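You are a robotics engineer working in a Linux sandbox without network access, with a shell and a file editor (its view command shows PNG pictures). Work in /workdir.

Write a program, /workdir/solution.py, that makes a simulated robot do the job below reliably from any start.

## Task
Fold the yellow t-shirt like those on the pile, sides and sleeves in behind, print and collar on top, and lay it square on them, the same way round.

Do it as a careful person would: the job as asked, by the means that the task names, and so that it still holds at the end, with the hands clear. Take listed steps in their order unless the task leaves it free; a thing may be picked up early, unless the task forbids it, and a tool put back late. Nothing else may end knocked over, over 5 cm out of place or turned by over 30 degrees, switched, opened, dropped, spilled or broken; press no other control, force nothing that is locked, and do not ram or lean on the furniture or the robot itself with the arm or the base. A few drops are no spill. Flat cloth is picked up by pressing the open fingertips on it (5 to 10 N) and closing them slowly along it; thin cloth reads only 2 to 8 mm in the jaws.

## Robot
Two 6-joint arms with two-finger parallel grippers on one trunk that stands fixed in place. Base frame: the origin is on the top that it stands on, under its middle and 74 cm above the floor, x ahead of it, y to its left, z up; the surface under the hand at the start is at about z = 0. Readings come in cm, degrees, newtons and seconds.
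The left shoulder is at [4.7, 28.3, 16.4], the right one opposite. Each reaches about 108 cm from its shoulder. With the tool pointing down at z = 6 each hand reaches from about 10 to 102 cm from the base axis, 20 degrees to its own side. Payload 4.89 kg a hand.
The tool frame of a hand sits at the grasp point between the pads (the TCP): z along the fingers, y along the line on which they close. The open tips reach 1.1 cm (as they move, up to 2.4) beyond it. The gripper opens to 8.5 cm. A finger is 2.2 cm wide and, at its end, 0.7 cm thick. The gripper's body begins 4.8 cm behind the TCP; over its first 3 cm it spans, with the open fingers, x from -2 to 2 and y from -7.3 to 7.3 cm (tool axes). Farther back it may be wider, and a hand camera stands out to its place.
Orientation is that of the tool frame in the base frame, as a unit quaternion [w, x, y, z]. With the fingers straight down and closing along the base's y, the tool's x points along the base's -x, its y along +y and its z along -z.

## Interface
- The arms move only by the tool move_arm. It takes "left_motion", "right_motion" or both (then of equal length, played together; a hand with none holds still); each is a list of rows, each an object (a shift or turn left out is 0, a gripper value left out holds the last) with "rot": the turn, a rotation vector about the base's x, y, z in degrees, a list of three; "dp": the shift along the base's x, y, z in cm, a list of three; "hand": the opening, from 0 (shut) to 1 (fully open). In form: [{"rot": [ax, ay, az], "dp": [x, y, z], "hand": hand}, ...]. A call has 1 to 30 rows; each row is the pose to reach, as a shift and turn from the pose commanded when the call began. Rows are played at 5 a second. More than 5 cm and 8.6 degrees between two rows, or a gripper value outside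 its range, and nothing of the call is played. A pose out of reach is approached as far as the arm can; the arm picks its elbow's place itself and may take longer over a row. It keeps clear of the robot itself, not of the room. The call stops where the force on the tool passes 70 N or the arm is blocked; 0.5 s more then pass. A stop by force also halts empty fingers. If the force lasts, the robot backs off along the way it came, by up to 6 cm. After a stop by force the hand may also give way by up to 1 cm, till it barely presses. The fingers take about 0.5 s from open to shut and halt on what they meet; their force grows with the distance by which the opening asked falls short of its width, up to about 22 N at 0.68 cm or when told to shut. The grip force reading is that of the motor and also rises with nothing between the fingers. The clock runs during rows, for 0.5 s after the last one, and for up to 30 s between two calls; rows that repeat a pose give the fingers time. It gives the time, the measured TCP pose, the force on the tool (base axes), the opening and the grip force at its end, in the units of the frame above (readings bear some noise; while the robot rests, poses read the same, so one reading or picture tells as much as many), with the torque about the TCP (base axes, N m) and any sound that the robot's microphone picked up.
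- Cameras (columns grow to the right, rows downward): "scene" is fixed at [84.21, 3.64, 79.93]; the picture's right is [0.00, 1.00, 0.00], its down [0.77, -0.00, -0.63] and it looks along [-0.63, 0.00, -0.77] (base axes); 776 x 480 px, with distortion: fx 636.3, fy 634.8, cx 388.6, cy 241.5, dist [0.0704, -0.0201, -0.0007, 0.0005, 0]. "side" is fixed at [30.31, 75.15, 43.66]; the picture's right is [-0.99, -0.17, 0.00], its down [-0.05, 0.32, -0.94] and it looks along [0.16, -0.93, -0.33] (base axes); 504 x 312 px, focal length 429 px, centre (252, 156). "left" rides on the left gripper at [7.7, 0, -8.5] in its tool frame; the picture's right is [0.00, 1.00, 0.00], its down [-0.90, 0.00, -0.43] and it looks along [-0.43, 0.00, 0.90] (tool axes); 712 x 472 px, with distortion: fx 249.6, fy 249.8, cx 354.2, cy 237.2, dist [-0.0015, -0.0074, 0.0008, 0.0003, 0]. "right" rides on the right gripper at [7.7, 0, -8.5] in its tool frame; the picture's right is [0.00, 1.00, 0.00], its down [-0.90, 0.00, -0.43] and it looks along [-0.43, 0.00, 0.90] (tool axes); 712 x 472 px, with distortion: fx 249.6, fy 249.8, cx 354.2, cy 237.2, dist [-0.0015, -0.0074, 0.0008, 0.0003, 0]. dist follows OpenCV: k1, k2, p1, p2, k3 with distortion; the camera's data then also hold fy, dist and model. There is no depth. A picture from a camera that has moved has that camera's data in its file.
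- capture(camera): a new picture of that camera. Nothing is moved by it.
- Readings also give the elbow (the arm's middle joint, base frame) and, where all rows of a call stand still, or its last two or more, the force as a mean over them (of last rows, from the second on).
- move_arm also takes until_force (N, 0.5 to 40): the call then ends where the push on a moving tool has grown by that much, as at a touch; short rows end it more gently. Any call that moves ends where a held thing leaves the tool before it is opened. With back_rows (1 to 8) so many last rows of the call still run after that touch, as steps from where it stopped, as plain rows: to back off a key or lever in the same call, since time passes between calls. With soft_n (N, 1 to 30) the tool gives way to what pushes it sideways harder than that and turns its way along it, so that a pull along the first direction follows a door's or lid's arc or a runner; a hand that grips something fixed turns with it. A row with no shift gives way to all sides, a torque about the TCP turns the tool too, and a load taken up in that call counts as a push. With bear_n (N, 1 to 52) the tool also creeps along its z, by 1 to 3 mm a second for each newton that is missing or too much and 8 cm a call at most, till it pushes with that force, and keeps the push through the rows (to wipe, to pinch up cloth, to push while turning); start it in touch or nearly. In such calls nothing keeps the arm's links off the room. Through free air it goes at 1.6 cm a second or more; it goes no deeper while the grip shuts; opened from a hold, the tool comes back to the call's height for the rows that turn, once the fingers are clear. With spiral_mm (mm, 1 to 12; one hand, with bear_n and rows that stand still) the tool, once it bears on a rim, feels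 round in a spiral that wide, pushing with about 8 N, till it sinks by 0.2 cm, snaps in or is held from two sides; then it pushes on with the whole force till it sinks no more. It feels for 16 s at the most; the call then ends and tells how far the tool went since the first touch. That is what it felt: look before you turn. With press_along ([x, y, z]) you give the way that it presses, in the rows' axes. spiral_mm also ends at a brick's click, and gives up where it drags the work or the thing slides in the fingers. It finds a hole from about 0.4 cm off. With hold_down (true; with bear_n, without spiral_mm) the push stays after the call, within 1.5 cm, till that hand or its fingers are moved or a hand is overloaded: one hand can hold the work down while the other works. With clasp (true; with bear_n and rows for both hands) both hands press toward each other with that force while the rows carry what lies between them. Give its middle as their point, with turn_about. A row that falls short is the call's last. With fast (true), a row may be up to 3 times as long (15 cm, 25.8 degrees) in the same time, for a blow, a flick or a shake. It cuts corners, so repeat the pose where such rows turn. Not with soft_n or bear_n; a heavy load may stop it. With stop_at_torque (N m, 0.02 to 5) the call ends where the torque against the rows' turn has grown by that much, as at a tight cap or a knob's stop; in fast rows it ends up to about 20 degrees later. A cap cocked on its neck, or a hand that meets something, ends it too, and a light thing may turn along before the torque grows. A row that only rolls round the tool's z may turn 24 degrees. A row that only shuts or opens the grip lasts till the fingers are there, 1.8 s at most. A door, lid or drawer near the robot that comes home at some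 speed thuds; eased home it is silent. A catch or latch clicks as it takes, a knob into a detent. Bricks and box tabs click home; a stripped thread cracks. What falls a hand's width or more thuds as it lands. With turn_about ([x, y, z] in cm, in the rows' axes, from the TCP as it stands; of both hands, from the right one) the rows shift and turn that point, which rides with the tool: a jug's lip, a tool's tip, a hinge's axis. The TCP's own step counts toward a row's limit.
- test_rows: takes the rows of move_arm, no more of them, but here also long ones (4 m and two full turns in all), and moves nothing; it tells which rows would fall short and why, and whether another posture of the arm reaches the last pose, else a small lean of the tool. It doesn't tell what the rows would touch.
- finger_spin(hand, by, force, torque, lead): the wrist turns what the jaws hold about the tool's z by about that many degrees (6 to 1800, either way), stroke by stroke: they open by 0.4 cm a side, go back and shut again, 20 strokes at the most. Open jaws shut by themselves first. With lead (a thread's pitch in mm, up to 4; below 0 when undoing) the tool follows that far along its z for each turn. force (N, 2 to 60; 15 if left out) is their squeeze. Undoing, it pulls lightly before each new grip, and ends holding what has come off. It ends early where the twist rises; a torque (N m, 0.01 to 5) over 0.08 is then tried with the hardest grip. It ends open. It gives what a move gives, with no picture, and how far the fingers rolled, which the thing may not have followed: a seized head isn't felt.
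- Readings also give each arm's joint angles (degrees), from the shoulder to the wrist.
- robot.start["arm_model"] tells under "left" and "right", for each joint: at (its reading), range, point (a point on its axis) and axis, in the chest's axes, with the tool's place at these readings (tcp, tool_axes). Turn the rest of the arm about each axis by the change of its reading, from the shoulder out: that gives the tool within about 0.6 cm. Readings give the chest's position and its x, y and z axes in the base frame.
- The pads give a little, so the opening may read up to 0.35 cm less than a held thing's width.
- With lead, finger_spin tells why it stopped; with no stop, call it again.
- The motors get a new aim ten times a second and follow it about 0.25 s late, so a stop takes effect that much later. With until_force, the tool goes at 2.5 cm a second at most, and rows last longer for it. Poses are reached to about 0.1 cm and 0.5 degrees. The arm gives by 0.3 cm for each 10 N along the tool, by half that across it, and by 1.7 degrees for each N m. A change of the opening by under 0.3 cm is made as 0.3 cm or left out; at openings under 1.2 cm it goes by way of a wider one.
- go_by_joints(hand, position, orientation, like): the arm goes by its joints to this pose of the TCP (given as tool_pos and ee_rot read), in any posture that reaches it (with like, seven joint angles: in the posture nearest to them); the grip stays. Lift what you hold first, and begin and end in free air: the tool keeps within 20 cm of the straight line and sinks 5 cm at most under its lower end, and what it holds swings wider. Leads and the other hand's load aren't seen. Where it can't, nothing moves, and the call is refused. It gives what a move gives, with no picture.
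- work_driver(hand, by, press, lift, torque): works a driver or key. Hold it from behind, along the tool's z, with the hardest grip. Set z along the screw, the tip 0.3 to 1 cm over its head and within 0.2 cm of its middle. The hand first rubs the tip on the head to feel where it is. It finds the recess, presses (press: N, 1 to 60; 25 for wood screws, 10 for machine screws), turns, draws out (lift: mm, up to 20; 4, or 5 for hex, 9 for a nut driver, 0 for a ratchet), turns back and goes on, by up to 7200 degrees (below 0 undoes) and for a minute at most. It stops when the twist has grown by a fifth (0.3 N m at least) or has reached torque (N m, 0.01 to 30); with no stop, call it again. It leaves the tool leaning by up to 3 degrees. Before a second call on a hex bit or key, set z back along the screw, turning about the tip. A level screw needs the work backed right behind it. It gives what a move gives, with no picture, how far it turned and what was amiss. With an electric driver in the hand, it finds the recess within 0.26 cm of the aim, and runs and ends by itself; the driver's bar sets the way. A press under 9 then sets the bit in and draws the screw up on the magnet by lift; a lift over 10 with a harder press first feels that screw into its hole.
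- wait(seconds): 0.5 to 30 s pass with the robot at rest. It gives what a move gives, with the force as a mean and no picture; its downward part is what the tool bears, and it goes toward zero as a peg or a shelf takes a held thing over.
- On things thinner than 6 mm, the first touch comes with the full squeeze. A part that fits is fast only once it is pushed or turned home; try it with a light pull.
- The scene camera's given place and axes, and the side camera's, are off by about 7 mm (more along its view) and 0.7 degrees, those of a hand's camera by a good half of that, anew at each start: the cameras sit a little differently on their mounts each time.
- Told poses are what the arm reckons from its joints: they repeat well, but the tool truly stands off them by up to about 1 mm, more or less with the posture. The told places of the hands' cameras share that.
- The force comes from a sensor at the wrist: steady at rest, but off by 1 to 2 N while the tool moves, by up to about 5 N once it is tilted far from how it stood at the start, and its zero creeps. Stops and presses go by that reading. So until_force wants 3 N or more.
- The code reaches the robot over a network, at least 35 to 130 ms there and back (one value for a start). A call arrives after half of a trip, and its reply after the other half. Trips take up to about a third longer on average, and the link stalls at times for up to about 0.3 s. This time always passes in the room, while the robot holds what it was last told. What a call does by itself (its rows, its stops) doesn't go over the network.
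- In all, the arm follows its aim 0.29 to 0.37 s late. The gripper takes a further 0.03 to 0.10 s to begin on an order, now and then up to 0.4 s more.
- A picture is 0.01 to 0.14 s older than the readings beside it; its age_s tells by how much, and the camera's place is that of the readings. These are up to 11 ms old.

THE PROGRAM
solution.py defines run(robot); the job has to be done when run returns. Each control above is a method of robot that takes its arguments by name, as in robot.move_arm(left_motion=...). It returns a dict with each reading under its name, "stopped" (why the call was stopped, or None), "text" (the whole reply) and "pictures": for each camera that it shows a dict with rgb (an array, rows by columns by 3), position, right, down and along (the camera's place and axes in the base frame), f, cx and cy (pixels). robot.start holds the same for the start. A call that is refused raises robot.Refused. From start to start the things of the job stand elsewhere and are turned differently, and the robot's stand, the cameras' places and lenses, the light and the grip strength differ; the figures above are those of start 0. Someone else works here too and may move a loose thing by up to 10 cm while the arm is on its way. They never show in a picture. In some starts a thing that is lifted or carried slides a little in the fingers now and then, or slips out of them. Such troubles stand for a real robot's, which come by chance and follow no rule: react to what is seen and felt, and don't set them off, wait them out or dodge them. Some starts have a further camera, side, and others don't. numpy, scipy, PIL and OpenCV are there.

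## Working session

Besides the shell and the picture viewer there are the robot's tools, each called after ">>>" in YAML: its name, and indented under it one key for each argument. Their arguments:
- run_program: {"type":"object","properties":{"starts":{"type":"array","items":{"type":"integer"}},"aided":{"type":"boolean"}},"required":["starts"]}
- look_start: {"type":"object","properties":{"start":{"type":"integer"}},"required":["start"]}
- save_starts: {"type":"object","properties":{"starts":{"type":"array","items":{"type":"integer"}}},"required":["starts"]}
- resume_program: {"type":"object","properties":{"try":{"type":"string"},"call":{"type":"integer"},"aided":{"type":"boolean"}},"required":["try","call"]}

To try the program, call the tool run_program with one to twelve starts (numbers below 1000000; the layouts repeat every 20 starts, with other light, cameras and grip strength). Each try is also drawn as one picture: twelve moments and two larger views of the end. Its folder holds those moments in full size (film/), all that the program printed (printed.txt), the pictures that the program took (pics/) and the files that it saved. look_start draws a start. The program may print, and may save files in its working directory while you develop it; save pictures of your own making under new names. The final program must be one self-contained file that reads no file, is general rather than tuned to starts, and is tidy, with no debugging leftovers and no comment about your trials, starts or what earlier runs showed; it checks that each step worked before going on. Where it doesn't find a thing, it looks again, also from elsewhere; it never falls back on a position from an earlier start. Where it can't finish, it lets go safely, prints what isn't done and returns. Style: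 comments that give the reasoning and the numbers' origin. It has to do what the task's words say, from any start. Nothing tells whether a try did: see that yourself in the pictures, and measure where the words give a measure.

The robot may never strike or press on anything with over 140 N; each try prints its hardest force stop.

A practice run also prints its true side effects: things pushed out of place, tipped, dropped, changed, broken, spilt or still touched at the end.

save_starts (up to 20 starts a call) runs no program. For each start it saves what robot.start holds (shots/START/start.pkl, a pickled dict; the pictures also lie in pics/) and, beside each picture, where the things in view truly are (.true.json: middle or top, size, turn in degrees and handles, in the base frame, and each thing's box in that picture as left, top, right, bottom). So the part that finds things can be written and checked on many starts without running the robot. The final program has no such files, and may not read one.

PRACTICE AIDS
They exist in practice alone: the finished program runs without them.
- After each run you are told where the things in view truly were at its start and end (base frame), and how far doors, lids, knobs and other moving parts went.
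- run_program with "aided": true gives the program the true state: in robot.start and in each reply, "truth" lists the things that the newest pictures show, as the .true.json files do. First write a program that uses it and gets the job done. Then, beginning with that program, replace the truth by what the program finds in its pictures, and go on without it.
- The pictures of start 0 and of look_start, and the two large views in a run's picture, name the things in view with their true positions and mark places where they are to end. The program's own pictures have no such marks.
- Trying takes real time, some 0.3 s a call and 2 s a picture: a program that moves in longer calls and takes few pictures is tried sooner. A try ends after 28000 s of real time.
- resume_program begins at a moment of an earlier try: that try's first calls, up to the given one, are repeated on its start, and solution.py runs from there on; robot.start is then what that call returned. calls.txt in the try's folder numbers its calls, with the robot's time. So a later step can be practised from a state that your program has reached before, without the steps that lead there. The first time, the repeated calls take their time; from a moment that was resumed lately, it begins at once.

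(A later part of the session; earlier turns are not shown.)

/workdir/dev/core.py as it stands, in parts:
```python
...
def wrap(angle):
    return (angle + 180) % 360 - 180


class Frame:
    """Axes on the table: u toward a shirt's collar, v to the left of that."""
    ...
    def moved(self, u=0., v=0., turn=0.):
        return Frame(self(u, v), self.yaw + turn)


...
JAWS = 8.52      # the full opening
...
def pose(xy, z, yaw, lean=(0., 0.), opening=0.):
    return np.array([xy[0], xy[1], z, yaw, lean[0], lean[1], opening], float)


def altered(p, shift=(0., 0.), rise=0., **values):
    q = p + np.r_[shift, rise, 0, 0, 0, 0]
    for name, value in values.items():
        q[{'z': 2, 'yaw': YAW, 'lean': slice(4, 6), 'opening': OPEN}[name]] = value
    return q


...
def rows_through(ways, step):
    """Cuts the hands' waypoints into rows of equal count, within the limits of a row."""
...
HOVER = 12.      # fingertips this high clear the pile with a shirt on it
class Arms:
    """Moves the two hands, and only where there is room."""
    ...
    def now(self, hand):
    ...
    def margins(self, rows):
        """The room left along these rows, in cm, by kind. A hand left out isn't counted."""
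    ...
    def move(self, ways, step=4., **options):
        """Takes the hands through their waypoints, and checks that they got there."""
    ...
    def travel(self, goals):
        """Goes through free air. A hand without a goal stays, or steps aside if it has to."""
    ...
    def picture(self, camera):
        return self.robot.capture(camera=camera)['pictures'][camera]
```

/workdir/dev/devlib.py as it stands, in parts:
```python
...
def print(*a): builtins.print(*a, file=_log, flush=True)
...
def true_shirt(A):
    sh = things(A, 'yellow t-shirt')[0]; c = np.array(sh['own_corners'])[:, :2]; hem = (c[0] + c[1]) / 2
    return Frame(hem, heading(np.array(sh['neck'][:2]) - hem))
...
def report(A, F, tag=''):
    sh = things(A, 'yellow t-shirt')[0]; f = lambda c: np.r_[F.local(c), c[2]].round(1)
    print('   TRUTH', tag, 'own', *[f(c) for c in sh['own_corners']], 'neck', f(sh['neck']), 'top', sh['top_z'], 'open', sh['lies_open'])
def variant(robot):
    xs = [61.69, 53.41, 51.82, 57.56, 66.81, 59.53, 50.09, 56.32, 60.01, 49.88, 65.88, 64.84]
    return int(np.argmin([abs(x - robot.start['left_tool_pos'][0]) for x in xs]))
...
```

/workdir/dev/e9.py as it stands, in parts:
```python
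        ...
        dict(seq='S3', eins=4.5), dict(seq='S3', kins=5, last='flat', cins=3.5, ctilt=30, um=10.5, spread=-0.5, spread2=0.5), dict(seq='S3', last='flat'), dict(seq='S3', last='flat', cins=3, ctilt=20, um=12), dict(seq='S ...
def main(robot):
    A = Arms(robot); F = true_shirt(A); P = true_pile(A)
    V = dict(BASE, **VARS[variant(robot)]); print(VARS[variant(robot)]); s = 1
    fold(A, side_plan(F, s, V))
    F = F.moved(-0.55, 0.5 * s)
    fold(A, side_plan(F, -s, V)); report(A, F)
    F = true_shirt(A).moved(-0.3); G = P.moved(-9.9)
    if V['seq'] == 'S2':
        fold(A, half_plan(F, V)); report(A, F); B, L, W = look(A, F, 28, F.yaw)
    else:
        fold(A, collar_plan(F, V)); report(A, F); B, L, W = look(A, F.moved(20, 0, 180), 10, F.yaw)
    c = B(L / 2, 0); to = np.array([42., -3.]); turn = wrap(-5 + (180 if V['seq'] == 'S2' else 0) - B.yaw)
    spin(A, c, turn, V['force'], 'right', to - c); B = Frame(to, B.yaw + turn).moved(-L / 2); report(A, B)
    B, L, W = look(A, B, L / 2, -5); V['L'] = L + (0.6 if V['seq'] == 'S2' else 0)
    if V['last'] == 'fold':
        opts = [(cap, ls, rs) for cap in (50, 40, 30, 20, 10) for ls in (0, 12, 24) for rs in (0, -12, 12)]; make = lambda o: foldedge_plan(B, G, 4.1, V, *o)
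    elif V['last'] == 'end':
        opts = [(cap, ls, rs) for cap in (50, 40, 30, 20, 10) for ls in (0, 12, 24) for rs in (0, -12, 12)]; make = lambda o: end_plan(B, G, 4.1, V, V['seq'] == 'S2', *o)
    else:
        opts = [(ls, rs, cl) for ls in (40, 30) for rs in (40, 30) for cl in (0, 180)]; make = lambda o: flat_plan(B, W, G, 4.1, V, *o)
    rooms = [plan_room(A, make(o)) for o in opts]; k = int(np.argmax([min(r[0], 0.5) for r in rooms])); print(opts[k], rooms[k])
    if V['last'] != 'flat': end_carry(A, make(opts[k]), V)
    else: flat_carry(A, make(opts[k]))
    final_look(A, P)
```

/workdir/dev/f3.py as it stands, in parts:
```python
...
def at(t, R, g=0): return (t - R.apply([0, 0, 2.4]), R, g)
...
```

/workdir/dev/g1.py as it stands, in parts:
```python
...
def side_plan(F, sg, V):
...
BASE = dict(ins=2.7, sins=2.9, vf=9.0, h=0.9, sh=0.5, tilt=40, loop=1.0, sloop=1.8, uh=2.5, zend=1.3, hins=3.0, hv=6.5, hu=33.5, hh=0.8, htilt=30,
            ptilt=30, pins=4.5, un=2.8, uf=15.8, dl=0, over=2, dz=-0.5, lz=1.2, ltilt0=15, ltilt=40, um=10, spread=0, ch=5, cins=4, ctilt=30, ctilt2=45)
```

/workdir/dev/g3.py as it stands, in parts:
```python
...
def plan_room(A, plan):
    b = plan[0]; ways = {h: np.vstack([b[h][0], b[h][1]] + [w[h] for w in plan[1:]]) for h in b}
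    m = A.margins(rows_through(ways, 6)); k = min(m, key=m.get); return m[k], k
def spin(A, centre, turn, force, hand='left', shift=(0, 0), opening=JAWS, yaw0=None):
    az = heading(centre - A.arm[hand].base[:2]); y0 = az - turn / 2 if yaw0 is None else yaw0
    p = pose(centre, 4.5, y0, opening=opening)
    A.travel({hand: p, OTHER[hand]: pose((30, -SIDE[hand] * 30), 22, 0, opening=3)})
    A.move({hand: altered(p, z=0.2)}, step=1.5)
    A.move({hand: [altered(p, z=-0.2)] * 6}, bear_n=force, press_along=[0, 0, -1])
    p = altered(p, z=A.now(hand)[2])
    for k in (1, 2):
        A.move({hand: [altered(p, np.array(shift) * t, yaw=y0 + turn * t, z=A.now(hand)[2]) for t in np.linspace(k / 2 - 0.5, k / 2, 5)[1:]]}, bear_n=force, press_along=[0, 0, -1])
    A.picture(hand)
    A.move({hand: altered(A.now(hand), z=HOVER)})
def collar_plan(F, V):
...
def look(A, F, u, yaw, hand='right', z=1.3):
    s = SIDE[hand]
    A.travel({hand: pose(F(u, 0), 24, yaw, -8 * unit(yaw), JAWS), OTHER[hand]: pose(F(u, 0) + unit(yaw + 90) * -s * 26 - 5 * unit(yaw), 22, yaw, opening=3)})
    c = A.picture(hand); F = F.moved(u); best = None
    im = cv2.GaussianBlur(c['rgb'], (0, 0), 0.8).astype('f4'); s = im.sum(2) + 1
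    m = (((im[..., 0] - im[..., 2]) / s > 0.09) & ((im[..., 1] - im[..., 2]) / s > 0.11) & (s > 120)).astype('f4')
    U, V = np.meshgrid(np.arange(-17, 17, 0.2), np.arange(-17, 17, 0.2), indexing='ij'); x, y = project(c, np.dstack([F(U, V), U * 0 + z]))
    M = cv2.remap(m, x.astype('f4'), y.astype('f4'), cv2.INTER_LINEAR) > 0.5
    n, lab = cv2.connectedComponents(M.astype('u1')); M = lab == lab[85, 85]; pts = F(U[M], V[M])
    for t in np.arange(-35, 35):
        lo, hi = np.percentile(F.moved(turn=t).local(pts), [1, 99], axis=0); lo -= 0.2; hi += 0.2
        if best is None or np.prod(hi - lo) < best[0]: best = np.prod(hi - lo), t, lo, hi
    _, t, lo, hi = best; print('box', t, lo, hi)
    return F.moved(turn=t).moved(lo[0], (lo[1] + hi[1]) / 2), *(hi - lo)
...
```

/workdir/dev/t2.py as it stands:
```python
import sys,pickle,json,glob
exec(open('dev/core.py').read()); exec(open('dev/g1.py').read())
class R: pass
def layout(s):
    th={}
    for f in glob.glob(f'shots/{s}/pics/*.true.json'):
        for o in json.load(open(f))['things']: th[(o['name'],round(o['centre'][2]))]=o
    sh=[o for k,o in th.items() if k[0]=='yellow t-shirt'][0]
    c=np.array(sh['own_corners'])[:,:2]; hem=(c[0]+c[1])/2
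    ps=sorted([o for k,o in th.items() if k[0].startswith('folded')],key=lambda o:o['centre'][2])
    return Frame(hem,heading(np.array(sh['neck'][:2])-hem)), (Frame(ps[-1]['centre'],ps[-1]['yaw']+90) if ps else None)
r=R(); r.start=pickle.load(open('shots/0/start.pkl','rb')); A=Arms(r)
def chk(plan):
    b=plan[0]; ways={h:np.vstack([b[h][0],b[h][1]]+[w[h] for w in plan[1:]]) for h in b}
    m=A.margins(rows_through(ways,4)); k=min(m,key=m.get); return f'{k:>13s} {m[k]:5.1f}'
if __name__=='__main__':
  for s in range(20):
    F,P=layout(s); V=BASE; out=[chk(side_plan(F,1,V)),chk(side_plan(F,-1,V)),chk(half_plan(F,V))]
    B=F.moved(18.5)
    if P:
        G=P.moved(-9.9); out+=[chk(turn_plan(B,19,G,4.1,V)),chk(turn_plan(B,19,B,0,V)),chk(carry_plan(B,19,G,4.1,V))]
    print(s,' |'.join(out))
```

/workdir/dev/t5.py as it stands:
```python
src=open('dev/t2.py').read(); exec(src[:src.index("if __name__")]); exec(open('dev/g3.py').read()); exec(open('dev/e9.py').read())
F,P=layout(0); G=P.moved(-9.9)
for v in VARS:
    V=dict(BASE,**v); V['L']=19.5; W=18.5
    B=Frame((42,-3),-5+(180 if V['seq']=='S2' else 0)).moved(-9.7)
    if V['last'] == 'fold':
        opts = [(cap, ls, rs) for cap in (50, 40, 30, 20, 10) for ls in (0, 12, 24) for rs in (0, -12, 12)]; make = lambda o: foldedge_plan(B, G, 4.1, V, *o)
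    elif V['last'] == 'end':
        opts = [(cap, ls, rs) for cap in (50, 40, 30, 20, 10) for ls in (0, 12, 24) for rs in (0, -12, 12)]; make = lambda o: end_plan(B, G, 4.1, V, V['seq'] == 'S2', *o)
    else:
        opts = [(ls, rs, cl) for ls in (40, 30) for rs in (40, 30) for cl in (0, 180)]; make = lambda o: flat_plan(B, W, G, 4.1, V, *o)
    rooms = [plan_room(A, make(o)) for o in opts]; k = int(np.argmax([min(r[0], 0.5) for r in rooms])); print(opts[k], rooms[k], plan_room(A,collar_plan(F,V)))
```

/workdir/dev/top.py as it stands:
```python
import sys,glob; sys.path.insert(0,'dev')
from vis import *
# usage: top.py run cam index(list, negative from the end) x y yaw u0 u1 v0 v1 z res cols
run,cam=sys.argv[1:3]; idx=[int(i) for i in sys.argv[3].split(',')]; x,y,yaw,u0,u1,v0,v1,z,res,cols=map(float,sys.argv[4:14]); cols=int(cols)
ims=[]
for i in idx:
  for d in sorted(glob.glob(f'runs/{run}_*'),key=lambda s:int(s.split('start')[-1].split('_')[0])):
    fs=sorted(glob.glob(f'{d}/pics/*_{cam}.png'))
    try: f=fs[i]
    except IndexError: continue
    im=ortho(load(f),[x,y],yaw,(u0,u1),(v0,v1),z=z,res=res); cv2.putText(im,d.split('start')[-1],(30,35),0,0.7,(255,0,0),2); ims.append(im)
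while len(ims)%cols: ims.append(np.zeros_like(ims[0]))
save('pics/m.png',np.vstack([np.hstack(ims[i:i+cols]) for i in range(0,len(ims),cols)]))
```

View /workdir/pics/m.png

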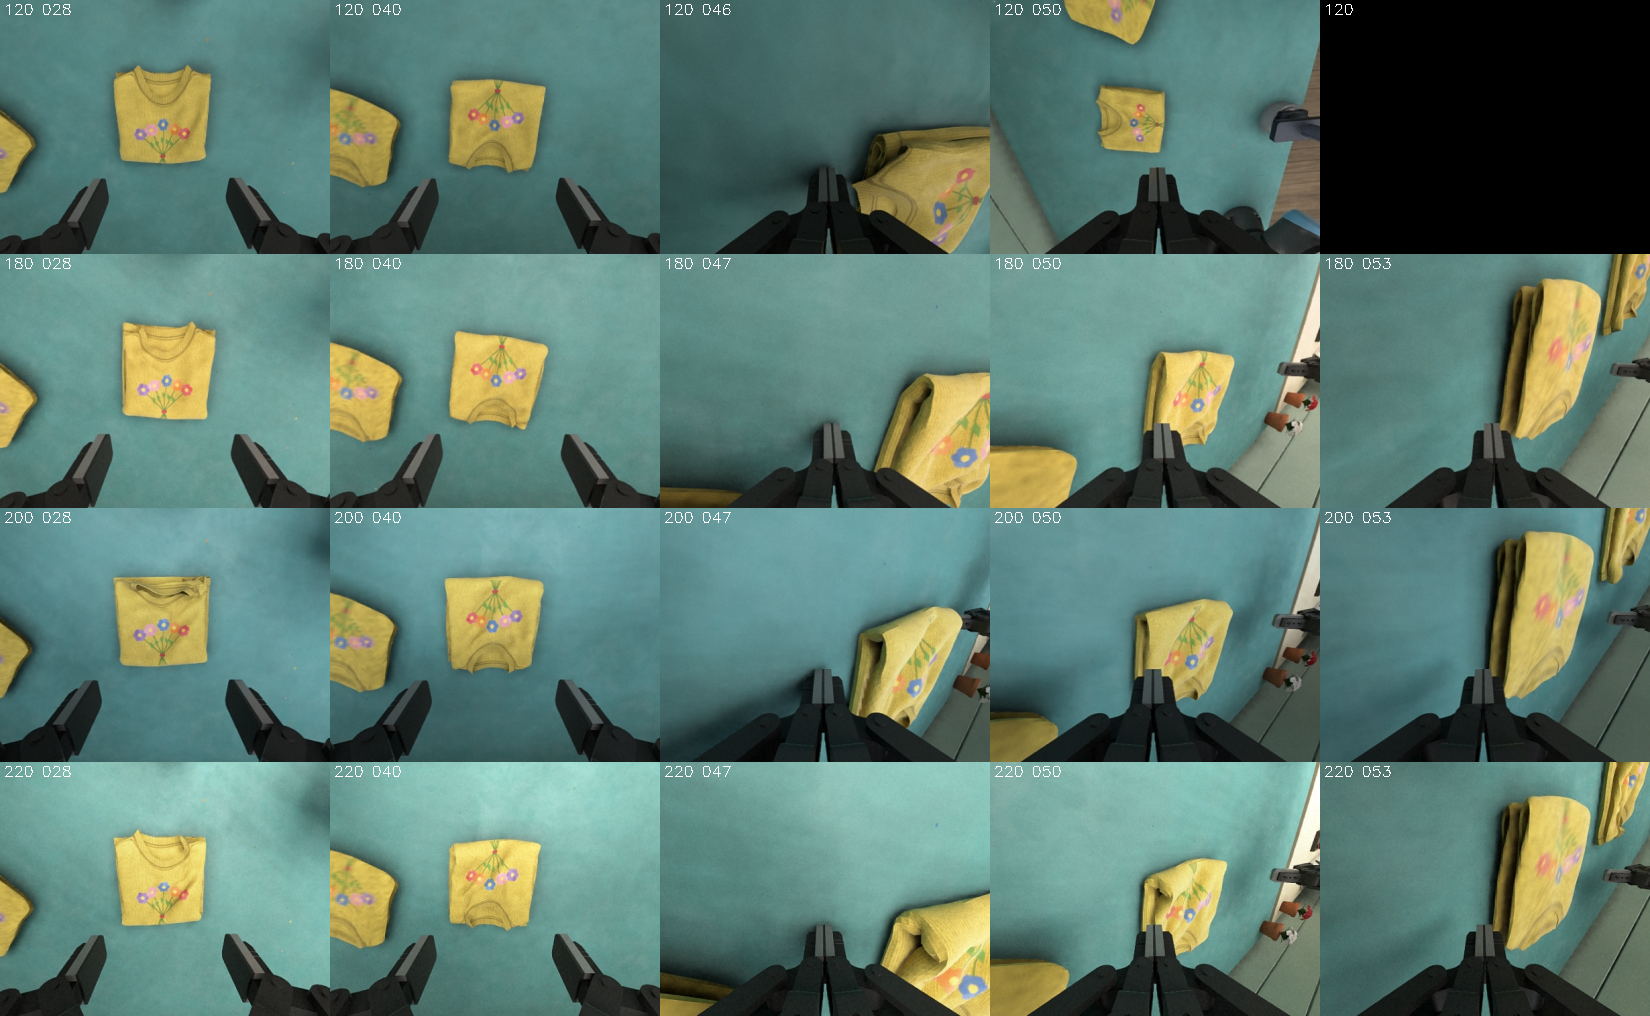

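```bash
cd /workdir; python3 - <<'E'
s=open('dev/g3.py').read()
s=s.replace("n, lab = cv2.connectedComponents(M.astype('u1'))","from scipy.ndimage import binary_fill_holes; M = binary_fill_holes(cv2.morphologyEx(M.astype('u1'), cv2.MORPH_CLOSE, np.ones((5, 5))))\n    n, lab = cv2.connectedComponents(M.astype('u1'))")
s=s.replace("    A.move({hand: altered(A.now(hand), z=HOVER)})","""    for k in range(2):
        try: A.move({hand: altered(A.now(hand), z=HOVER)}); break
        except Trouble as e: print(e)""")
open('dev/g3.py','w').write(s)
s=open('dev/e9.py').read()
s="""VARS = [dict(eins=5.5, etilt=20, ev=7.3), dict(eins=6.3, etilt=20), dict(eins=5.5, etilt=10, ev=7.3), dict(eins=5.5, etilt=30), dict(eins=5.5, etilt=20, hu=34.5), dict(eins=5.5, etilt=30, hu=32.5, ev=7.3), dict(eins=6.3, etilt=0, ev=7),
        dict(seq='S3', kins=5, last='flat', cins=3.5, ctilt=30, um=10.5, spread=-0.5, spread2=0.5), dict(seq='S3', last='flat'), dict(seq='S3', last='flat', cins=3, ctilt=20, um=12), dict(seq='S3', last='flat', kins=4.5, cins=4.5, ctilt=40, um=11, spread=0.5, spread2=1.2), dict(seq='S3', last='flat', cins=4.5, ctilt=15, um=11)]
"""+s[s.index('def main'):]
open('dev/e9.py','w').write(s)
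E
cat dev/core.py dev/devlib.py dev/g1.py dev/g3.py dev/e9.py > solution.py; python3 dev/t5.py | cut -c1-70
```

```text
(20, 24, 0) (np.float64(2.1920186586126533), 'left reach') (np.float64
(20, 24, 0) (np.float64(1.7999999999999998), 'other arm') (np.float64(
(20, 24, 0) (np.float64(2.1920186586126533), 'left reach') (np.float64
(20, 24, 0) (np.float64(1.7999999999999998), 'other arm') (np.float64(
(20, 24, 0) (np.float64(1.799999999999999), 'other arm') (np.float64(1
(20, 24, 0) (np.float64(2.1920186586126533), 'left reach') (np.float64
(20, 24, 0) (np.float64(2.400000000000002), 'other arm') (np.float64(1
(40, 40, 0) (np.float64(5.883797881879469), 'right own arm') (np.float
(40, 40, 0) (np.float64(5.351673350798051), 'right own arm') (np.float
(40, 40, 0) (np.float64(6.682284038628261), 'other arm') (np.float64(1
(40, 40, 0) (np.float64(6.600732206573201), 'right own arm') (np.float
(40, 40, 0) (np.float64(1.9213543507593793), 'other arm') (np.float64(
```

>>> run_program:
  starts: [0,20,40,60,80,100,120,140,160,180,200,220]
  aided: true

```text
start 0: the program ran to its end; ended at 103 s after 45 calls; force stops 0; side effects: none; picture: runs/017_start0/film.png
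truly, at the start (base frame, cm): yellow t-shirt middle [39.6, 5.7, 0.2], its own corners (two of the hem, then the upper outer ends) [[22.8, -13.4, 0.2], [16.3, 16.0, 0.3], [44.5, 30.4, 0.3], [54.4, -14.6, 0.3]], the middle of its top edge [57.2, 9.6, 0.2], 100% lying open; folded yellow t-shirt middle [42.8, -33.2, 3.0], turned -118.0 degrees; folded yellow t-shirt middle [42.5, -34.0, 1.0], turned -121.0 degrees; silk primula pot middle [74.0, 52.8, 6.5], turned -90.0 degrees
truly, at the end (base frame, cm): yellow t-shirt middle [42.7, -33.2, 5.4], its own corners (two of the hem, then the upper outer ends) [[54.2, -33.2, 4.8], [48.7, -41.8, 5.7], [44.8, -30.1, 7.2], [43.0, -37.0, 4.8]], the middle of its top edge [50.2, -37.0, 5.4], 28% lying open; folded yellow t-shirt middle [42.8, -33.2, 3.0], turned -118.0 degrees; folded yellow t-shirt middle [42.5, -34.0, 1.0], turned -121.0 degrees

start 20: the program ran to its end; ended at 103 s after 46 calls; force stops 0; side effects: none; picture: runs/017_start20/film.png
truly, at the start (base frame, cm): yellow t-shirt middle [39.6, 5.7, 0.2], its own corners (two of the hem, then the upper outer ends) [[22.8, -13.4, 0.2], [16.3, 16.0, 0.3], [44.5, 30.4, 0.3], [54.4, -14.6, 0.3]], the middle of its top edge [57.2, 9.6, 0.2], 100% lying open; folded yellow t-shirt middle [42.8, -33.2, 3.0], turned -118.0 degrees; silk primula pot middle [74.0, 52.8, 6.5], turned -90.0 degrees; folded yellow t-shirt middle [42.5, -34.0, 1.0], turned -121.0 degrees
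truly, at the end (base frame, cm): yellow t-shirt middle [42.9, -32.8, 5.3], its own corners (two of the hem, then the upper outer ends) [[54.0, -33.8, 4.9], [48.1, -40.9, 6.0], [45.9, -29.5, 6.5], [43.1, -37.1, 5.0]], the middle of its top edge [50.7, -36.6, 5.3], 28% lying open; folded yellow t-shirt middle [42.8, -33.2, 3.0], turned -118.0 degrees; folded yellow t-shirt middle [42.5, -34.0, 1.0], turned -121.0 degrees

start 40: the program ran to its end; ended at 100 s after 45 calls; force stops 0; side effects: none; picture: runs/017_start40/film.png
truly, at the start (base frame, cm): yellow t-shirt middle [39.6, 5.7, 0.2], its own corners (two of the hem, then the upper outer ends) [[22.8, -13.4, 0.2], [16.3, 16.0, 0.3], [44.5, 30.4, 0.3], [54.4, -14.6, 0.3]], the middle of its top edge [57.2, 9.6, 0.2], 100% lying open; folded yellow t-shirt middle [42.8, -33.2, 3.0], turned -118.0 degrees; folded yellow t-shirt middle [42.5, -34.0, 1.0], turned -121.0 degrees; silk primula pot middle [74.0, 52.8, 6.5], turned -90.0 degrees
truly, at the end (base frame, cm): yellow t-shirt middle [43.7, -32.7, 5.3], its own corners (two of the hem, then the upper outer ends) [[54.8, -32.9, 4.2], [50.5, -41.6, 5.0], [46.3, -29.1, 7.1], [44.3, -36.5, 4.9]], the middle of its top edge [51.7, -35.9, 4.9], 28% lying open; folded yellow t-shirt middle [42.8, -33.2, 3.0], turned -118.0 degrees; folded yellow t-shirt middle [42.5, -34.0, 1.0], turned -121.0 degrees

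start 60: the program ran to its end; ended at 103 s after 45 calls; force stops 0; side effects: none; picture: runs/017_start60/film.png
truly, at the start (base frame, cm): yellow t-shirt middle [39.6, 5.7, 0.2], its own corners (two of the hem, then the upper outer ends) [[22.8, -13.4, 0.2], [16.3, 16.0, 0.3], [44.5, 30.4, 0.3], [54.4, -14.6, 0.3]], the middle of its top edge [57.2, 9.6, 0.2], 100% lying open; folded yellow t-shirt middle [42.8, -33.2, 3.0], turned -118.0 degrees; folded yellow t-shirt middle [42.5, -34.0, 1.0], turned -121.0 degrees; silk primula pot middle [74.0, 52.8, 6.5], turned -90.0 degrees
truly, at the end (base frame, cm): yellow t-shirt middle [43.4, -33.5, 5.4], its own corners (two of the hem, then the upper outer ends) [[54.3, -34.4, 5.3], [48.3, -42.0, 5.5], [46.7, -31.3, 6.4], [43.7, -37.4, 4.7]], the middle of its top edge [51.5, -38.1, 5.2], 27% lying open; folded yellow t-shirt middle [42.8, -33.2, 3.0], turned -118.0 degrees; folded yellow t-shirt middle [42.5, -34.0, 1.0], turned -121.0 degrees

start 80: the program ran to its end; ended at 110 s after 46 calls; force stops 0; side effects: none; picture: runs/017_start80/film.png
truly, at the start (base frame, cm): yellow t-shirt middle [39.6, 5.7, 0.2], its own corners (two of the hem, then the upper outer ends) [[22.8, -13.4, 0.2], [16.3, 16.0, 0.3], [44.5, 30.4, 0.3], [54.4, -14.6, 0.3]], the middle of its top edge [57.2, 9.6, 0.2], 100% lying open; silk primula pot middle [74.0, 52.8, 6.5], turned -90.0 degrees; folded yellow t-shirt middle [42.8, -33.2, 3.0], turned -118.0 degrees; folded yellow t-shirt middle [42.5, -34.0, 1.0], turned -121.0 degrees
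truly, at the end (base frame, cm): yellow t-shirt middle [42.7, -33.3, 5.4], its own corners (two of the hem, then the upper outer ends) [[54.7, -32.9, 4.6], [50.1, -41.0, 5.4], [44.2, -30.9, 6.9], [42.5, -36.8, 4.9]], the middle of its top edge [50.3, -36.2, 4.9], 29% lying open; folded yellow t-shirt middle [42.8, -33.2, 3.0], turned -118.0 degrees; folded yellow t-shirt middle [42.5, -34.0, 1.0], turned -121.0 degrees

start 100: the program ran to its end; ended at 103 s after 45 calls; force stops 0; side effects: none; picture: runs/017_start100/film.png
truly, at the start (base frame, cm): yellow t-shirt middle [39.6, 5.7, 0.2], its own corners (two of the hem, then the upper outer ends) [[22.8, -13.4, 0.2], [16.3, 16.0, 0.3], [44.5, 30.4, 0.3], [54.4, -14.6, 0.3]], the middle of its top edge [57.2, 9.6, 0.2], 100% lying open; folded yellow t-shirt middle [42.8, -33.2, 3.0], turned -118.0 degrees; silk primula pot middle [74.0, 52.8, 6.5], turned -90.0 degrees; folded yellow t-shirt middle [42.5, -34.0, 1.0], turned -121.0 degrees
truly, at the end (base frame, cm): yellow t-shirt middle [43.9, -33.7, 5.5], its own corners (two of the hem, then the upper outer ends) [[54.5, -32.7, 4.8], [49.6, -40.6, 5.4], [47.5, -31.7, 7.2], [43.4, -37.9, 5.1]], the middle of its top edge [52.1, -37.3, 4.7], 26% lying open; folded yellow t-shirt middle [42.8, -33.2, 3.0], turned -118.0 degrees; folded yellow t-shirt middle [42.5, -34.0, 1.0], turned -121.0 degrees

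start 120: the program ran to its end; ended at 104 s after 45 calls; force stops 0; side effects: none; picture: runs/017_start120/film.png
truly, at the start (base frame, cm): yellow t-shirt middle [39.6, 5.7, 0.2], its own corners (two of the hem, then the upper outer ends) [[22.8, -13.4, 0.2], [16.3, 16.0, 0.3], [44.5, 30.4, 0.3], [54.4, -14.6, 0.3]], the middle of its top edge [57.2, 9.6, 0.2], 100% lying open; folded yellow t-shirt middle [42.8, -33.2, 3.0], turned -118.0 degrees; folded yellow t-shirt middle [42.5, -34.0, 1.0], turned -121.0 degrees; silk primula pot middle [74.0, 52.8, 6.5], turned -90.0 degrees
truly, at the end (base frame, cm): yellow t-shirt middle [44.8, -33.0, 5.4], its own corners (two of the hem, then the upper outer ends) [[55.2, -32.6, 3.4], [52.0, -40.6, 5.0], [47.7, -29.1, 6.8], [46.2, -36.5, 4.7]], the middle of its top edge [53.4, -34.4, 4.6], 27% lying open; folded yellow t-shirt middle [42.8, -33.2, 3.0], turned -118.0 degrees; folded yellow t-shirt middle [42.5, -34.0, 1.0], turned -121.0 degrees

start 140: the program ran to its end; ended at 101 s after 46 calls; force stops 0; side effects: none; picture: runs/017_start140/film.png
truly, at the start (base frame, cm): yellow t-shirt middle [39.6, 5.7, 0.2], its own corners (two of the hem, then the upper outer ends) [[22.8, -13.4, 0.2], [16.3, 16.0, 0.3], [44.5, 30.4, 0.3], [54.4, -14.6, 0.3]], the middle of its top edge [57.2, 9.6, 0.2], 100% lying open; folded yellow t-shirt middle [42.8, -33.2, 3.0], turned -118.0 degrees; folded yellow t-shirt middle [42.5, -34.0, 1.0], turned -121.0 degrees; silk primula pot middle [74.0, 52.8, 6.5], turned -90.0 degrees
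truly, at the end (base frame, cm): yellow t-shirt middle [42.0, -31.8, 5.5], its own corners (two of the hem, then the upper outer ends) [[51.0, -32.8, 5.5], [46.7, -40.1, 5.0], [46.1, -31.7, 5.7], [42.0, -31.8, 4.7]], the middle of its top edge [50.5, -36.4, 4.6], 27% lying open; folded yellow t-shirt middle [42.8, -33.2, 3.0], turned -118.0 degrees; folded yellow t-shirt middle [42.5, -34.0, 1.0], turned -121.0 degrees

start 160: the program ran to its end; ended at 94 s after 46 calls; force stops 0; side effects: none; picture: runs/017_start160/film.png
truly, at the start (base frame, cm): yellow t-shirt middle [39.6, 5.7, 0.2], its own corners (two of the hem, then the upper outer ends) [[22.8, -13.4, 0.2], [16.3, 16.0, 0.3], [44.5, 30.4, 0.3], [54.4, -14.6, 0.3]], the middle of its top edge [57.2, 9.6, 0.2], 100% lying open; folded yellow t-shirt middle [42.8, -33.2, 3.0], turned -118.0 degrees; folded yellow t-shirt middle [42.5, -34.0, 1.0], turned -121.0 degrees; silk primula pot middle [74.0, 52.8, 6.5], turned -90.0 degrees
truly, at the end (base frame, cm): yellow t-shirt middle [41.9, -32.8, 5.4], its own corners (two of the hem, then the upper outer ends) [[52.1, -32.4, 5.1], [47.3, -40.5, 5.0], [44.9, -30.0, 6.2], [45.0, -30.0, 4.9]], the middle of its top edge [49.7, -37.8, 5.2], 27% lying open; folded yellow t-shirt middle [42.8, -33.2, 3.0], turned -118.0 degrees; folded yellow t-shirt middle [42.5, -34.0, 1.0], turned -121.0 degrees

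start 180: the program ran to its end; ended at 98 s after 45 calls; force stops 0; side effects: none; picture: runs/017_start180/film.png
truly, at the start (base frame, cm): yellow t-shirt middle [39.6, 5.7, 0.2], its own corners (two of the hem, then the upper outer ends) [[22.8, -13.4, 0.2], [16.3, 16.0, 0.3], [44.5, 30.4, 0.3], [54.4, -14.6, 0.3]], the middle of its top edge [57.2, 9.6, 0.2], 100% lying open; folded yellow t-shirt middle [42.8, -33.2, 3.0], turned -118.0 degrees; folded yellow t-shirt middle [42.5, -34.0, 1.0], turned -121.0 degrees; silk primula pot middle [74.0, 52.8, 6.5], turned -90.0 degrees
truly, at the end (base frame, cm): yellow t-shirt middle [42.0, -32.5, 5.3], its own corners (two of the hem, then the upper outer ends) [[51.8, -32.5, 5.1], [46.8, -41.1, 5.0], [42.1, -36.7, 4.6], [42.0, -32.8, 5.4]], the middle of its top edge [49.5, -36.8, 4.8], 27% lying open; folded yellow t-shirt middle [42.6, -34.1, 3.0], turned -114.0 degrees; folded yellow t-shirt middle [42.5, -34.0, 1.0], turned -120.0 degrees

start 200: the program ran to its end; ended at 96 s after 45 calls; force stops 0; side effects: none; picture: runs/017_start200/film.png
truly, at the start (base frame, cm): yellow t-shirt middle [39.6, 5.7, 0.2], its own corners (two of the hem, then the upper outer ends) [[22.8, -13.4, 0.2], [16.3, 16.0, 0.3], [44.5, 30.4, 0.3], [54.4, -14.6, 0.3]], the middle of its top edge [57.2, 9.6, 0.2], 100% lying open; silk primula pot middle [74.0, 52.8, 6.5], turned -90.0 degrees; folded yellow t-shirt middle [42.8, -33.2, 3.0], turned -118.0 degrees; folded yellow t-shirt middle [42.5, -34.0, 1.0], turned -121.0 degrees
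truly, at the end (base frame, cm): yellow t-shirt middle [43.0, -32.7, 5.5], its own corners (two of the hem, then the upper outer ends) [[53.6, -31.6, 4.9], [48.2, -41.3, 5.0], [46.6, -31.0, 5.9], [46.5, -29.6, 5.0]], the middle of its top edge [50.8, -37.3, 4.9], 27% lying open; folded yellow t-shirt middle [42.8, -33.2, 3.0], turned -118.0 degrees; folded yellow t-shirt middle [42.5, -34.0, 1.0], turned -121.0 degrees

start 220: the program ran to its end; ended at 96 s after 45 calls; force stops 0; side effects: none; picture: runs/017_start220/film.png
truly, at the start (base frame, cm): yellow t-shirt middle [39.6, 5.7, 0.2], its own corners (two of the hem, then the upper outer ends) [[22.8, -13.4, 0.2], [16.3, 16.0, 0.3], [44.5, 30.4, 0.3], [54.4, -14.6, 0.3]], the middle of its top edge [57.2, 9.6, 0.2], 100% lying open; silk primula pot middle [74.0, 52.8, 6.5], turned -90.0 degrees; folded yellow t-shirt middle [42.8, -33.2, 3.0], turned -118.0 degrees; folded yellow t-shirt middle [42.5, -34.0, 1.0], turned -121.0 degrees
truly, at the end (base frame, cm): yellow t-shirt middle [40.9, -32.2, 5.8], its own corners (two of the hem, then the upper outer ends) [[53.1, -31.3, 4.1], [48.3, -39.7, 4.4], [41.3, -30.3, 8.2], [45.5, -32.2, 7.0]], the middle of its top edge [40.5, -37.9, 6.4], 24% lying open; folded yellow t-shirt middle [42.8, -33.2, 3.0], turned -118.0 degrees; folded yellow t-shirt middle [42.5, -34.0, 1.0], turned -121.0 degrees
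```

```bash
cd /workdir; for s in 0 20 40 60 80 100 120 140 160 180 200 220; do echo $s $(grep -A8 "^(" runs/017_start$s/log.txt | sed -n '5,6p' | grep -o "w[0-9.]*" | tr '\n' ' ') $(grep -h "TRUTH end\|Trouble" runs/017_start$s/log.txt); done; python3 dev/top.py 017 right -2 42.8 -33.2 -28 -15 15 -15 15 6 10 6
```

```text
0 w0.83 w0.8 w0.71 w0.68 TRUTH end own [10.1 5.4 4.8] [ 9.2 -4.8 5.7] [0.3 3.7 7.2] [ 2. -3.3 4.8] neck [8.3 0.1 5.4] top 8.4 open 0.28
20 w0.71 w0.84 w0.67 w0.8 TRUTH end own [10.2 4.7 4.9] [ 8.3 -4.3 6. ] [1. 4.7 6.5] [ 2.1 -3.3 5. ] neck [8.6 0.7 5.3] top 7.6 open 0.28
40 w0.78 w0.7 w0.67 w0.67 TRUTH end own [10.5 5.9 4.2] [10.7 -3.8 5. ] [1.2 5.3 7.1] [ 2.9 -2.2 4.9] neck [9.1 1.8 4.9] top 7.7 open 0.28
60 w0.72 w0.84 w0.65 w0.77 TRUTH end own [10.7 4.3 5.3] [ 9. -5.2 5.5] [2.6 3.5 6.4] [ 2.8 -3.3 4.7] neck [10. -0.2 5.2] top 7.6 open 0.27
80 w0.73 w0.81 w0.65 w0.73 TRUTH end own [10.4 5.9 4.6] [10.1 -3.5 5.4] [0.2 2.7 6.9] [ 1.4 -3.3 4.9] neck [8. 0.9 4.9] top 7.9 open 0.29
100 w0.84 w0.84 w0.72 w0.72 TRUTH end own [10.1 5.9 4.8] [ 9.5 -3.3 5.4] [3.4 3.5 7.2] [ 2.7 -3.9 5.1] neck [10.1 0.7 4.7] top 8.1 open 0.26
120 w0.48 w0.8 w0.44 w0.76 TRUTH end own [10.7 6.4 3.4] [11.6 -2.2 5. ] [2.4 5.9 6.8] [ 4.6 -1.3 4.7] neck [9.9 3.9 4.6] top 7.8 open 0.27
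140 w0.76 w0.76 w0.73 w0.67 TRUTH end own [7.1 4.2 5.5] [ 6.7 -4.3 5. ] [2.2 2.9 5.7] [-1.4 0.9 4.7] neck [8.3 0.8 4.6] top 8.4 open 0.27
160 w0.7 w0.89 w0.67 w0.85 TRUTH end own [7.8 5.1 5.1] [ 7.4 -4.3 5. ] [0.4 3.8 6.2] [0.4 3.9 4.9] neck [ 8.3 -0.8 5.2] top 8.1 open 0.27
180 w0.73 w0.68 w0.48 w0.64 TRUTH end own [7.6 4.8 5.1] [ 7.2 -5.1 5. ] [ 1. -3.4 4.6] [-0.9 -0. 5.4] neck [ 7.6 -0. 4.8] top 7.8 open 0.27
200 w0.77 w0.83 w0.67 w0.8 TRUTH end own [8.8 6.5 4.9] [ 8.6 -4.6 5. ] [2.3 3.7 5.9] [1.6 4.9 5. ] neck [9. 0.1 4.9] top 8.5 open 0.27
220 w0.44 w0.7 w0.41 w0.67 TRUTH end own [8.2 6.5 4.1] [ 7.9 -3.2 4.4] [-2.7 1.9 8.2] [1.9 2.2 7. ] neck [ 0.2 -5.2 6.4] top 9.5 open 0.24
```

View /workdir/pics/m.png

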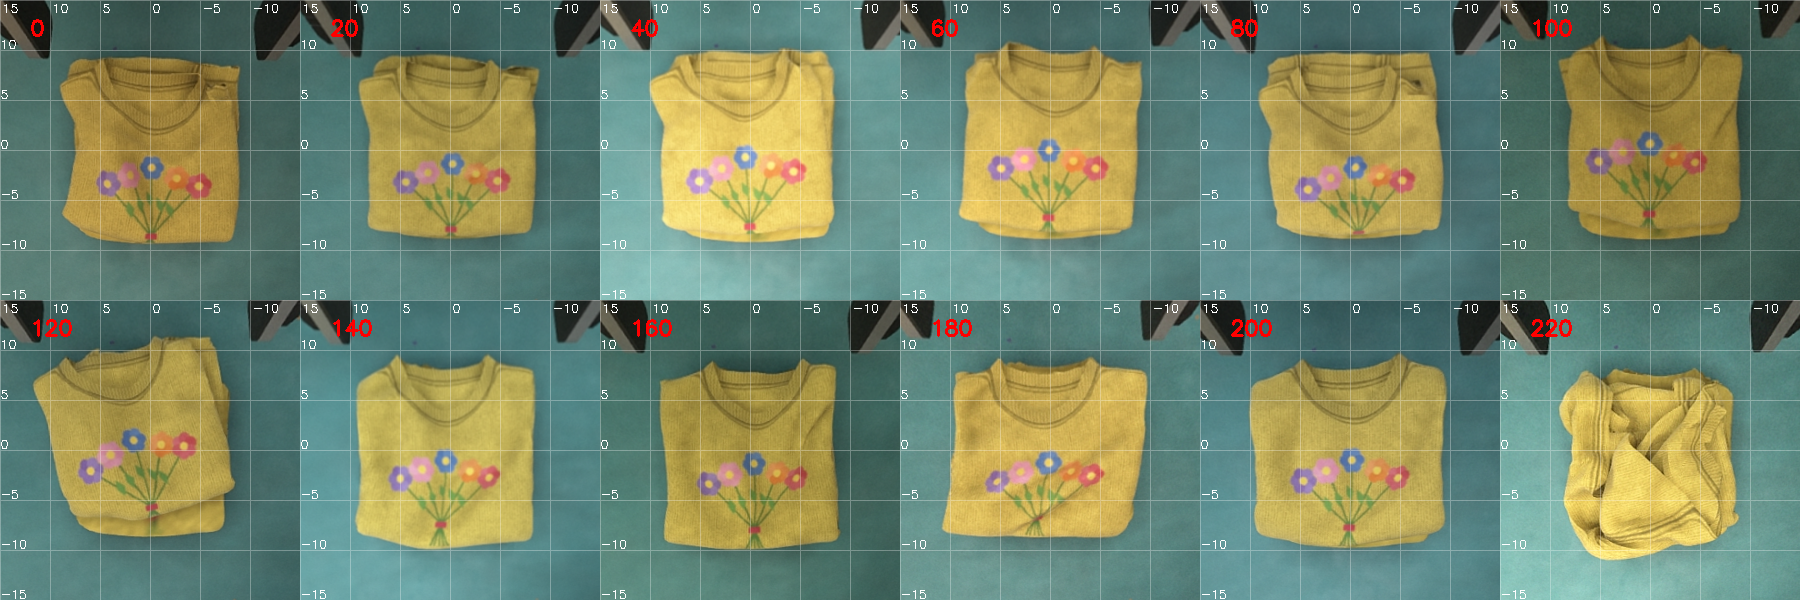

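```bash
cd /workdir; for s in 140 160 180 200 220; do sed -n 15,21p runs/017_start$s/log.txt | grep -E "fold" | grep -o "w[0-9.]*" | tr '\n' ' '; echo; done; cat > dev/t6.py <<'E'
src=open('dev/t2.py').read(); exec(src[:src.index("if __name__")]); exec(open('dev/g3.py').read())
V=dict(BASE)
def neg(plan):
    b=plan[0]; ways={h:np.vstack([b[h][0],b[h][1]]+[w[h] for w in plan[1:]]) for h in b}
    m=A.margins(rows_through(ways,6)); return ' '.join(f'{k}:{v:.0f}' for k,v in m.items() if v<0.5)
for s in range(20):
    F,P=layout(s); print(s,F.origin.round(0),round(F.yaw),'|',neg(side_plan(F,1,V)).ljust(45),'|',neg(side_plan(F,-1,V)))
print('left-side fold, rows hem x, columns yaw')
for y in (-8,0,8):
  print('y',y, list(range(-30,61,10)))
  for x in (10,15,20,25,30):
    print(x,*[f"{m:5.1f}{k.split()[0][0]}{k.split()[1][:2]}" for yaw in range(-30,61,10) for m,k in [plan_room(A,side_plan(Frame((x,y),0).moved(19).moved(turn=yaw).moved(-19),1,V))]])
print('right')
for y in (0,):
  for x in (10,15,20,25,30):
    print(x,*[f"{m:5.1f}{k.split()[0][0]}{k.split()[1][:2]}" for yaw in range(30,-61,-10) for m,k in [plan_room(A,side_plan(Frame((x,y),0).moved(19).moved(turn=yaw).moved(-19),-1,V))]])
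E
python3 dev/t6.py
```

```text
w0.64 w0.39 
w0.3 w0.18 
w0.2 w0.4 
w0.24 w0.19 
w0.44 w0.0 
0 [20.  1.] 12 |                                               | other arm:0
1 [17. 14.] 1 | other arm:-4                                  | left reach:-6
2 [27. -8.] 9 |                                               | other arm:-2
3 [13. -7.] 2 | right reach:-1                                | other arm:-1
4 [13. 23.] -53 | right mast:-3 other arm:-8                    | left reach:0 left own arm:-3
5 [24. 12.] -2 | other arm:-1                                  | 
6 [21. 23.] -68 | other arm:-9                                  | 
7 [18. 11.] 1 | other arm:-2                                  | left reach:-3
8 [18. -1.] 8 |                                               | 
9 [12. -8.] 8 | right reach:-2 right mast:-1                  | other arm:-1
10 [23. -3.] 20 |                                               | other arm:-2
11 [10.  0.] -8 | right mast:-2                                 | left mast:-2
12 [21. 15.] -15 | other arm:-2                                  | left reach:0
13 [12. -1.] -7 | right mast:-1                                 | left mast:-1
14 [ 11. -11.] 7 | right reach:-6 right mast:-2                  | other arm:-4
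15 [16. -2.] 1 |                                               | 
16 [15. -6.] -2 |                                               | 
17 [16.  6.] -12 | other arm:-0                                  | 
18 [20.  4.] -23 | other arm:-2                                  | 
19 [23. -0.] -9 | other arm:-0                                  | 
left-side fold, rows hem x, columns yaw
y -8 [-30, -20, -10, 0, 10, 20, 30, 40, 50, 60]
10  -4.9oar  -1.8rma  -0.2rma  -3.3rre  -5.9rre  -5.5rre  -3.0rre  -0.4row   0.5row   2.1row
15  -2.7oar  -0.4oar   1.5oar  -1.4rre  -3.0rre  -2.0rre   0.5rre   2.7rma   4.8row   3.3rre
20  -2.4oar  -1.1oar   0.7oar   1.4rre   0.6rre   1.9rre   4.6rre   6.9rma   7.7rre   5.2rre
25  -2.6oar  -1.7oar  -0.0oar   1.9oar   3.9oar   5.7oar   6.9oar   7.8oar   7.8oar   7.6rre
30  -2.6oar  -2.1oar  -0.6oar   1.3oar   3.3oar   5.1oar   6.5oar   7.6oar   7.8oar   7.8oar
y 0 [-30, -20, -10, 0, 10, 20, 30, 40, 50, 60]
10  -5.7oar  -2.4oar  -1.5rma  -2.1rma  -1.7rma  -2.7rma  -4.4rma  -3.0rma  -3.1rma   0.3rma
15  -3.8oar  -1.2oar   0.5oar   1.3rma   2.4rma   0.6rma  -0.6rma   1.4rma   1.2rma   3.2lre
20  -2.6oar  -1.8oar  -0.3oar   1.6oar   3.5oar   4.1rma   3.0rma   4.8rma   5.8rma   6.0lre
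25  -2.6oar  -2.3oar  -0.9oar   0.9oar   2.8oar   4.7oar   6.2oar   7.3oar   7.8oar   7.8oar
30  -2.5oar  -2.5oar  -1.5oar   0.2oar   2.2oar   4.1oar   5.9oar   7.0oar   7.8oar   7.8oar
y 8 [-30, -20, -10, 0, 10, 20, 30, 40, 50, 60]
10  -6.0oar  -2.8oar  -3.7oar  -3.0oar  -2.1oar  -1.9rma  -3.3rma  -2.9rma  -3.5lre  -3.7lre
15  -4.3oar  -2.0oar  -0.6oar  -1.1oar   0.7oar   2.1rma   0.6rma   0.2rma  -1.1lre  -2.1lre
20  -2.9oar  -2.4oar  -1.3oar   0.4oar   2.3oar   4.1oar   4.6rma   3.8rma   2.5lre   0.9lre
25  -2.6oar  -2.6oar  -1.8oar  -0.3oar   1.6oar   3.5oar   5.2oar   6.5oar   6.7lre   4.7lre
30  -2.5oar  -2.6oar  -2.2oar  -0.9oar   1.0oar   2.9oar   4.7oar   6.3oar   7.3oar   7.8oar
right
10  -5.7oar  -2.4oar  -1.5lma  -2.1lma  -1.7lma  -2.7lma  -4.4lma  -3.0lma  -3.1lma   0.3lma
15  -3.8oar  -1.2oar   0.5oar   1.3lma   2.4lma   0.6lma  -0.6lma   1.4lma   1.2lma   3.2rre
20  -2.6oar  -1.8oar  -0.3oar   1.6oar   3.5oar   4.1lma   3.0lma   4.8lma   5.8lma   6.0rre
25  -2.6oar  -2.3oar  -0.9oar   0.9oar   2.8oar   4.7oar   6.2oar   7.3oar   7.8oar   7.8oar
30  -2.5oar  -2.5oar  -1.5oar   0.3oar   2.2oar   4.1oar   5.9oar   7.0oar   7.8oar   7.8oar
```

```bash
cd /workdir; cat > dev/e10.py <<'E'
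SPOTS = dict(A={'left': (28, 11, 0), 'right': (28, -11, 0)}, B={'left': (20, 10, -90), 'right': (20, -10, 90)}, C={'left': (29, 10, -45), 'right': (9, -9, -45)}, D={'right': (21, 0, 0)}, E={'left': (19, 11, -45), 'right': (19, -11, 45)}, F={'left': (24, 12, -70), 'right': (24, -12, 70)})
VARS = [dict(spot=s, force=f) for f in (4, 8) for s in 'ABCDEF']
def drag(A, F, G, V):
    spots = SPOTS[V['spot']]; at = lambda Fr, h, z: pose(Fr(*spots[h][:2]), z, Fr.yaw + spots[h][2], opening=JAWS)
    goals = {h: at(F, h, 3) for h in spots}
    if len(goals) == 1: goals['left'] = pose((30, 35), 22, 0)
    A.travel(goals); A.move({h: at(F, h, -0.5) for h in spots}, step=2)
    A.move({h: [at(F, h, -0.9)] * 5 for h in spots}, bear_n=V['force'], press_along=[0, 0, -1])
    c0, c1 = F(20, 0), G(20, 0)
    A.move({h: [at(Frame(c0 + t * (c1 - c0), F.yaw + t * wrap(G.yaw - F.yaw)).moved(-20), h, A.now(h)[2]) for t in np.linspace(0, 1, 15)[1:]] for h in spots}, bear_n=V['force'], press_along=[0, 0, -1])
    for k in range(3):
        try: A.move({h: altered(A.now(h), z=HOVER) for h in spots}); break
        except Trouble as e: print(e)
    A.travel({'right': pose(G(24, 0), 32, G.yaw, -10 * G.u, JAWS), 'left': pose(G(15, 32), 25, 0)}); A.picture('right'); report(A, G)
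def main(robot):
    A = Arms(robot); F = true_shirt(A); V = VARS[variant(robot)]; print(V)
    drag(A, F, F.moved(7, 10), V); F = true_shirt(A)
    drag(A, F, F.moved(20, 0, -35).moved(-20), V); F = true_shirt(A)
    drag(A, F, Frame((17, 3), 0), V)
E
cat dev/core.py dev/devlib.py dev/g1.py dev/g3.py dev/e10.py > solution.py
```

```text
(no output)
```

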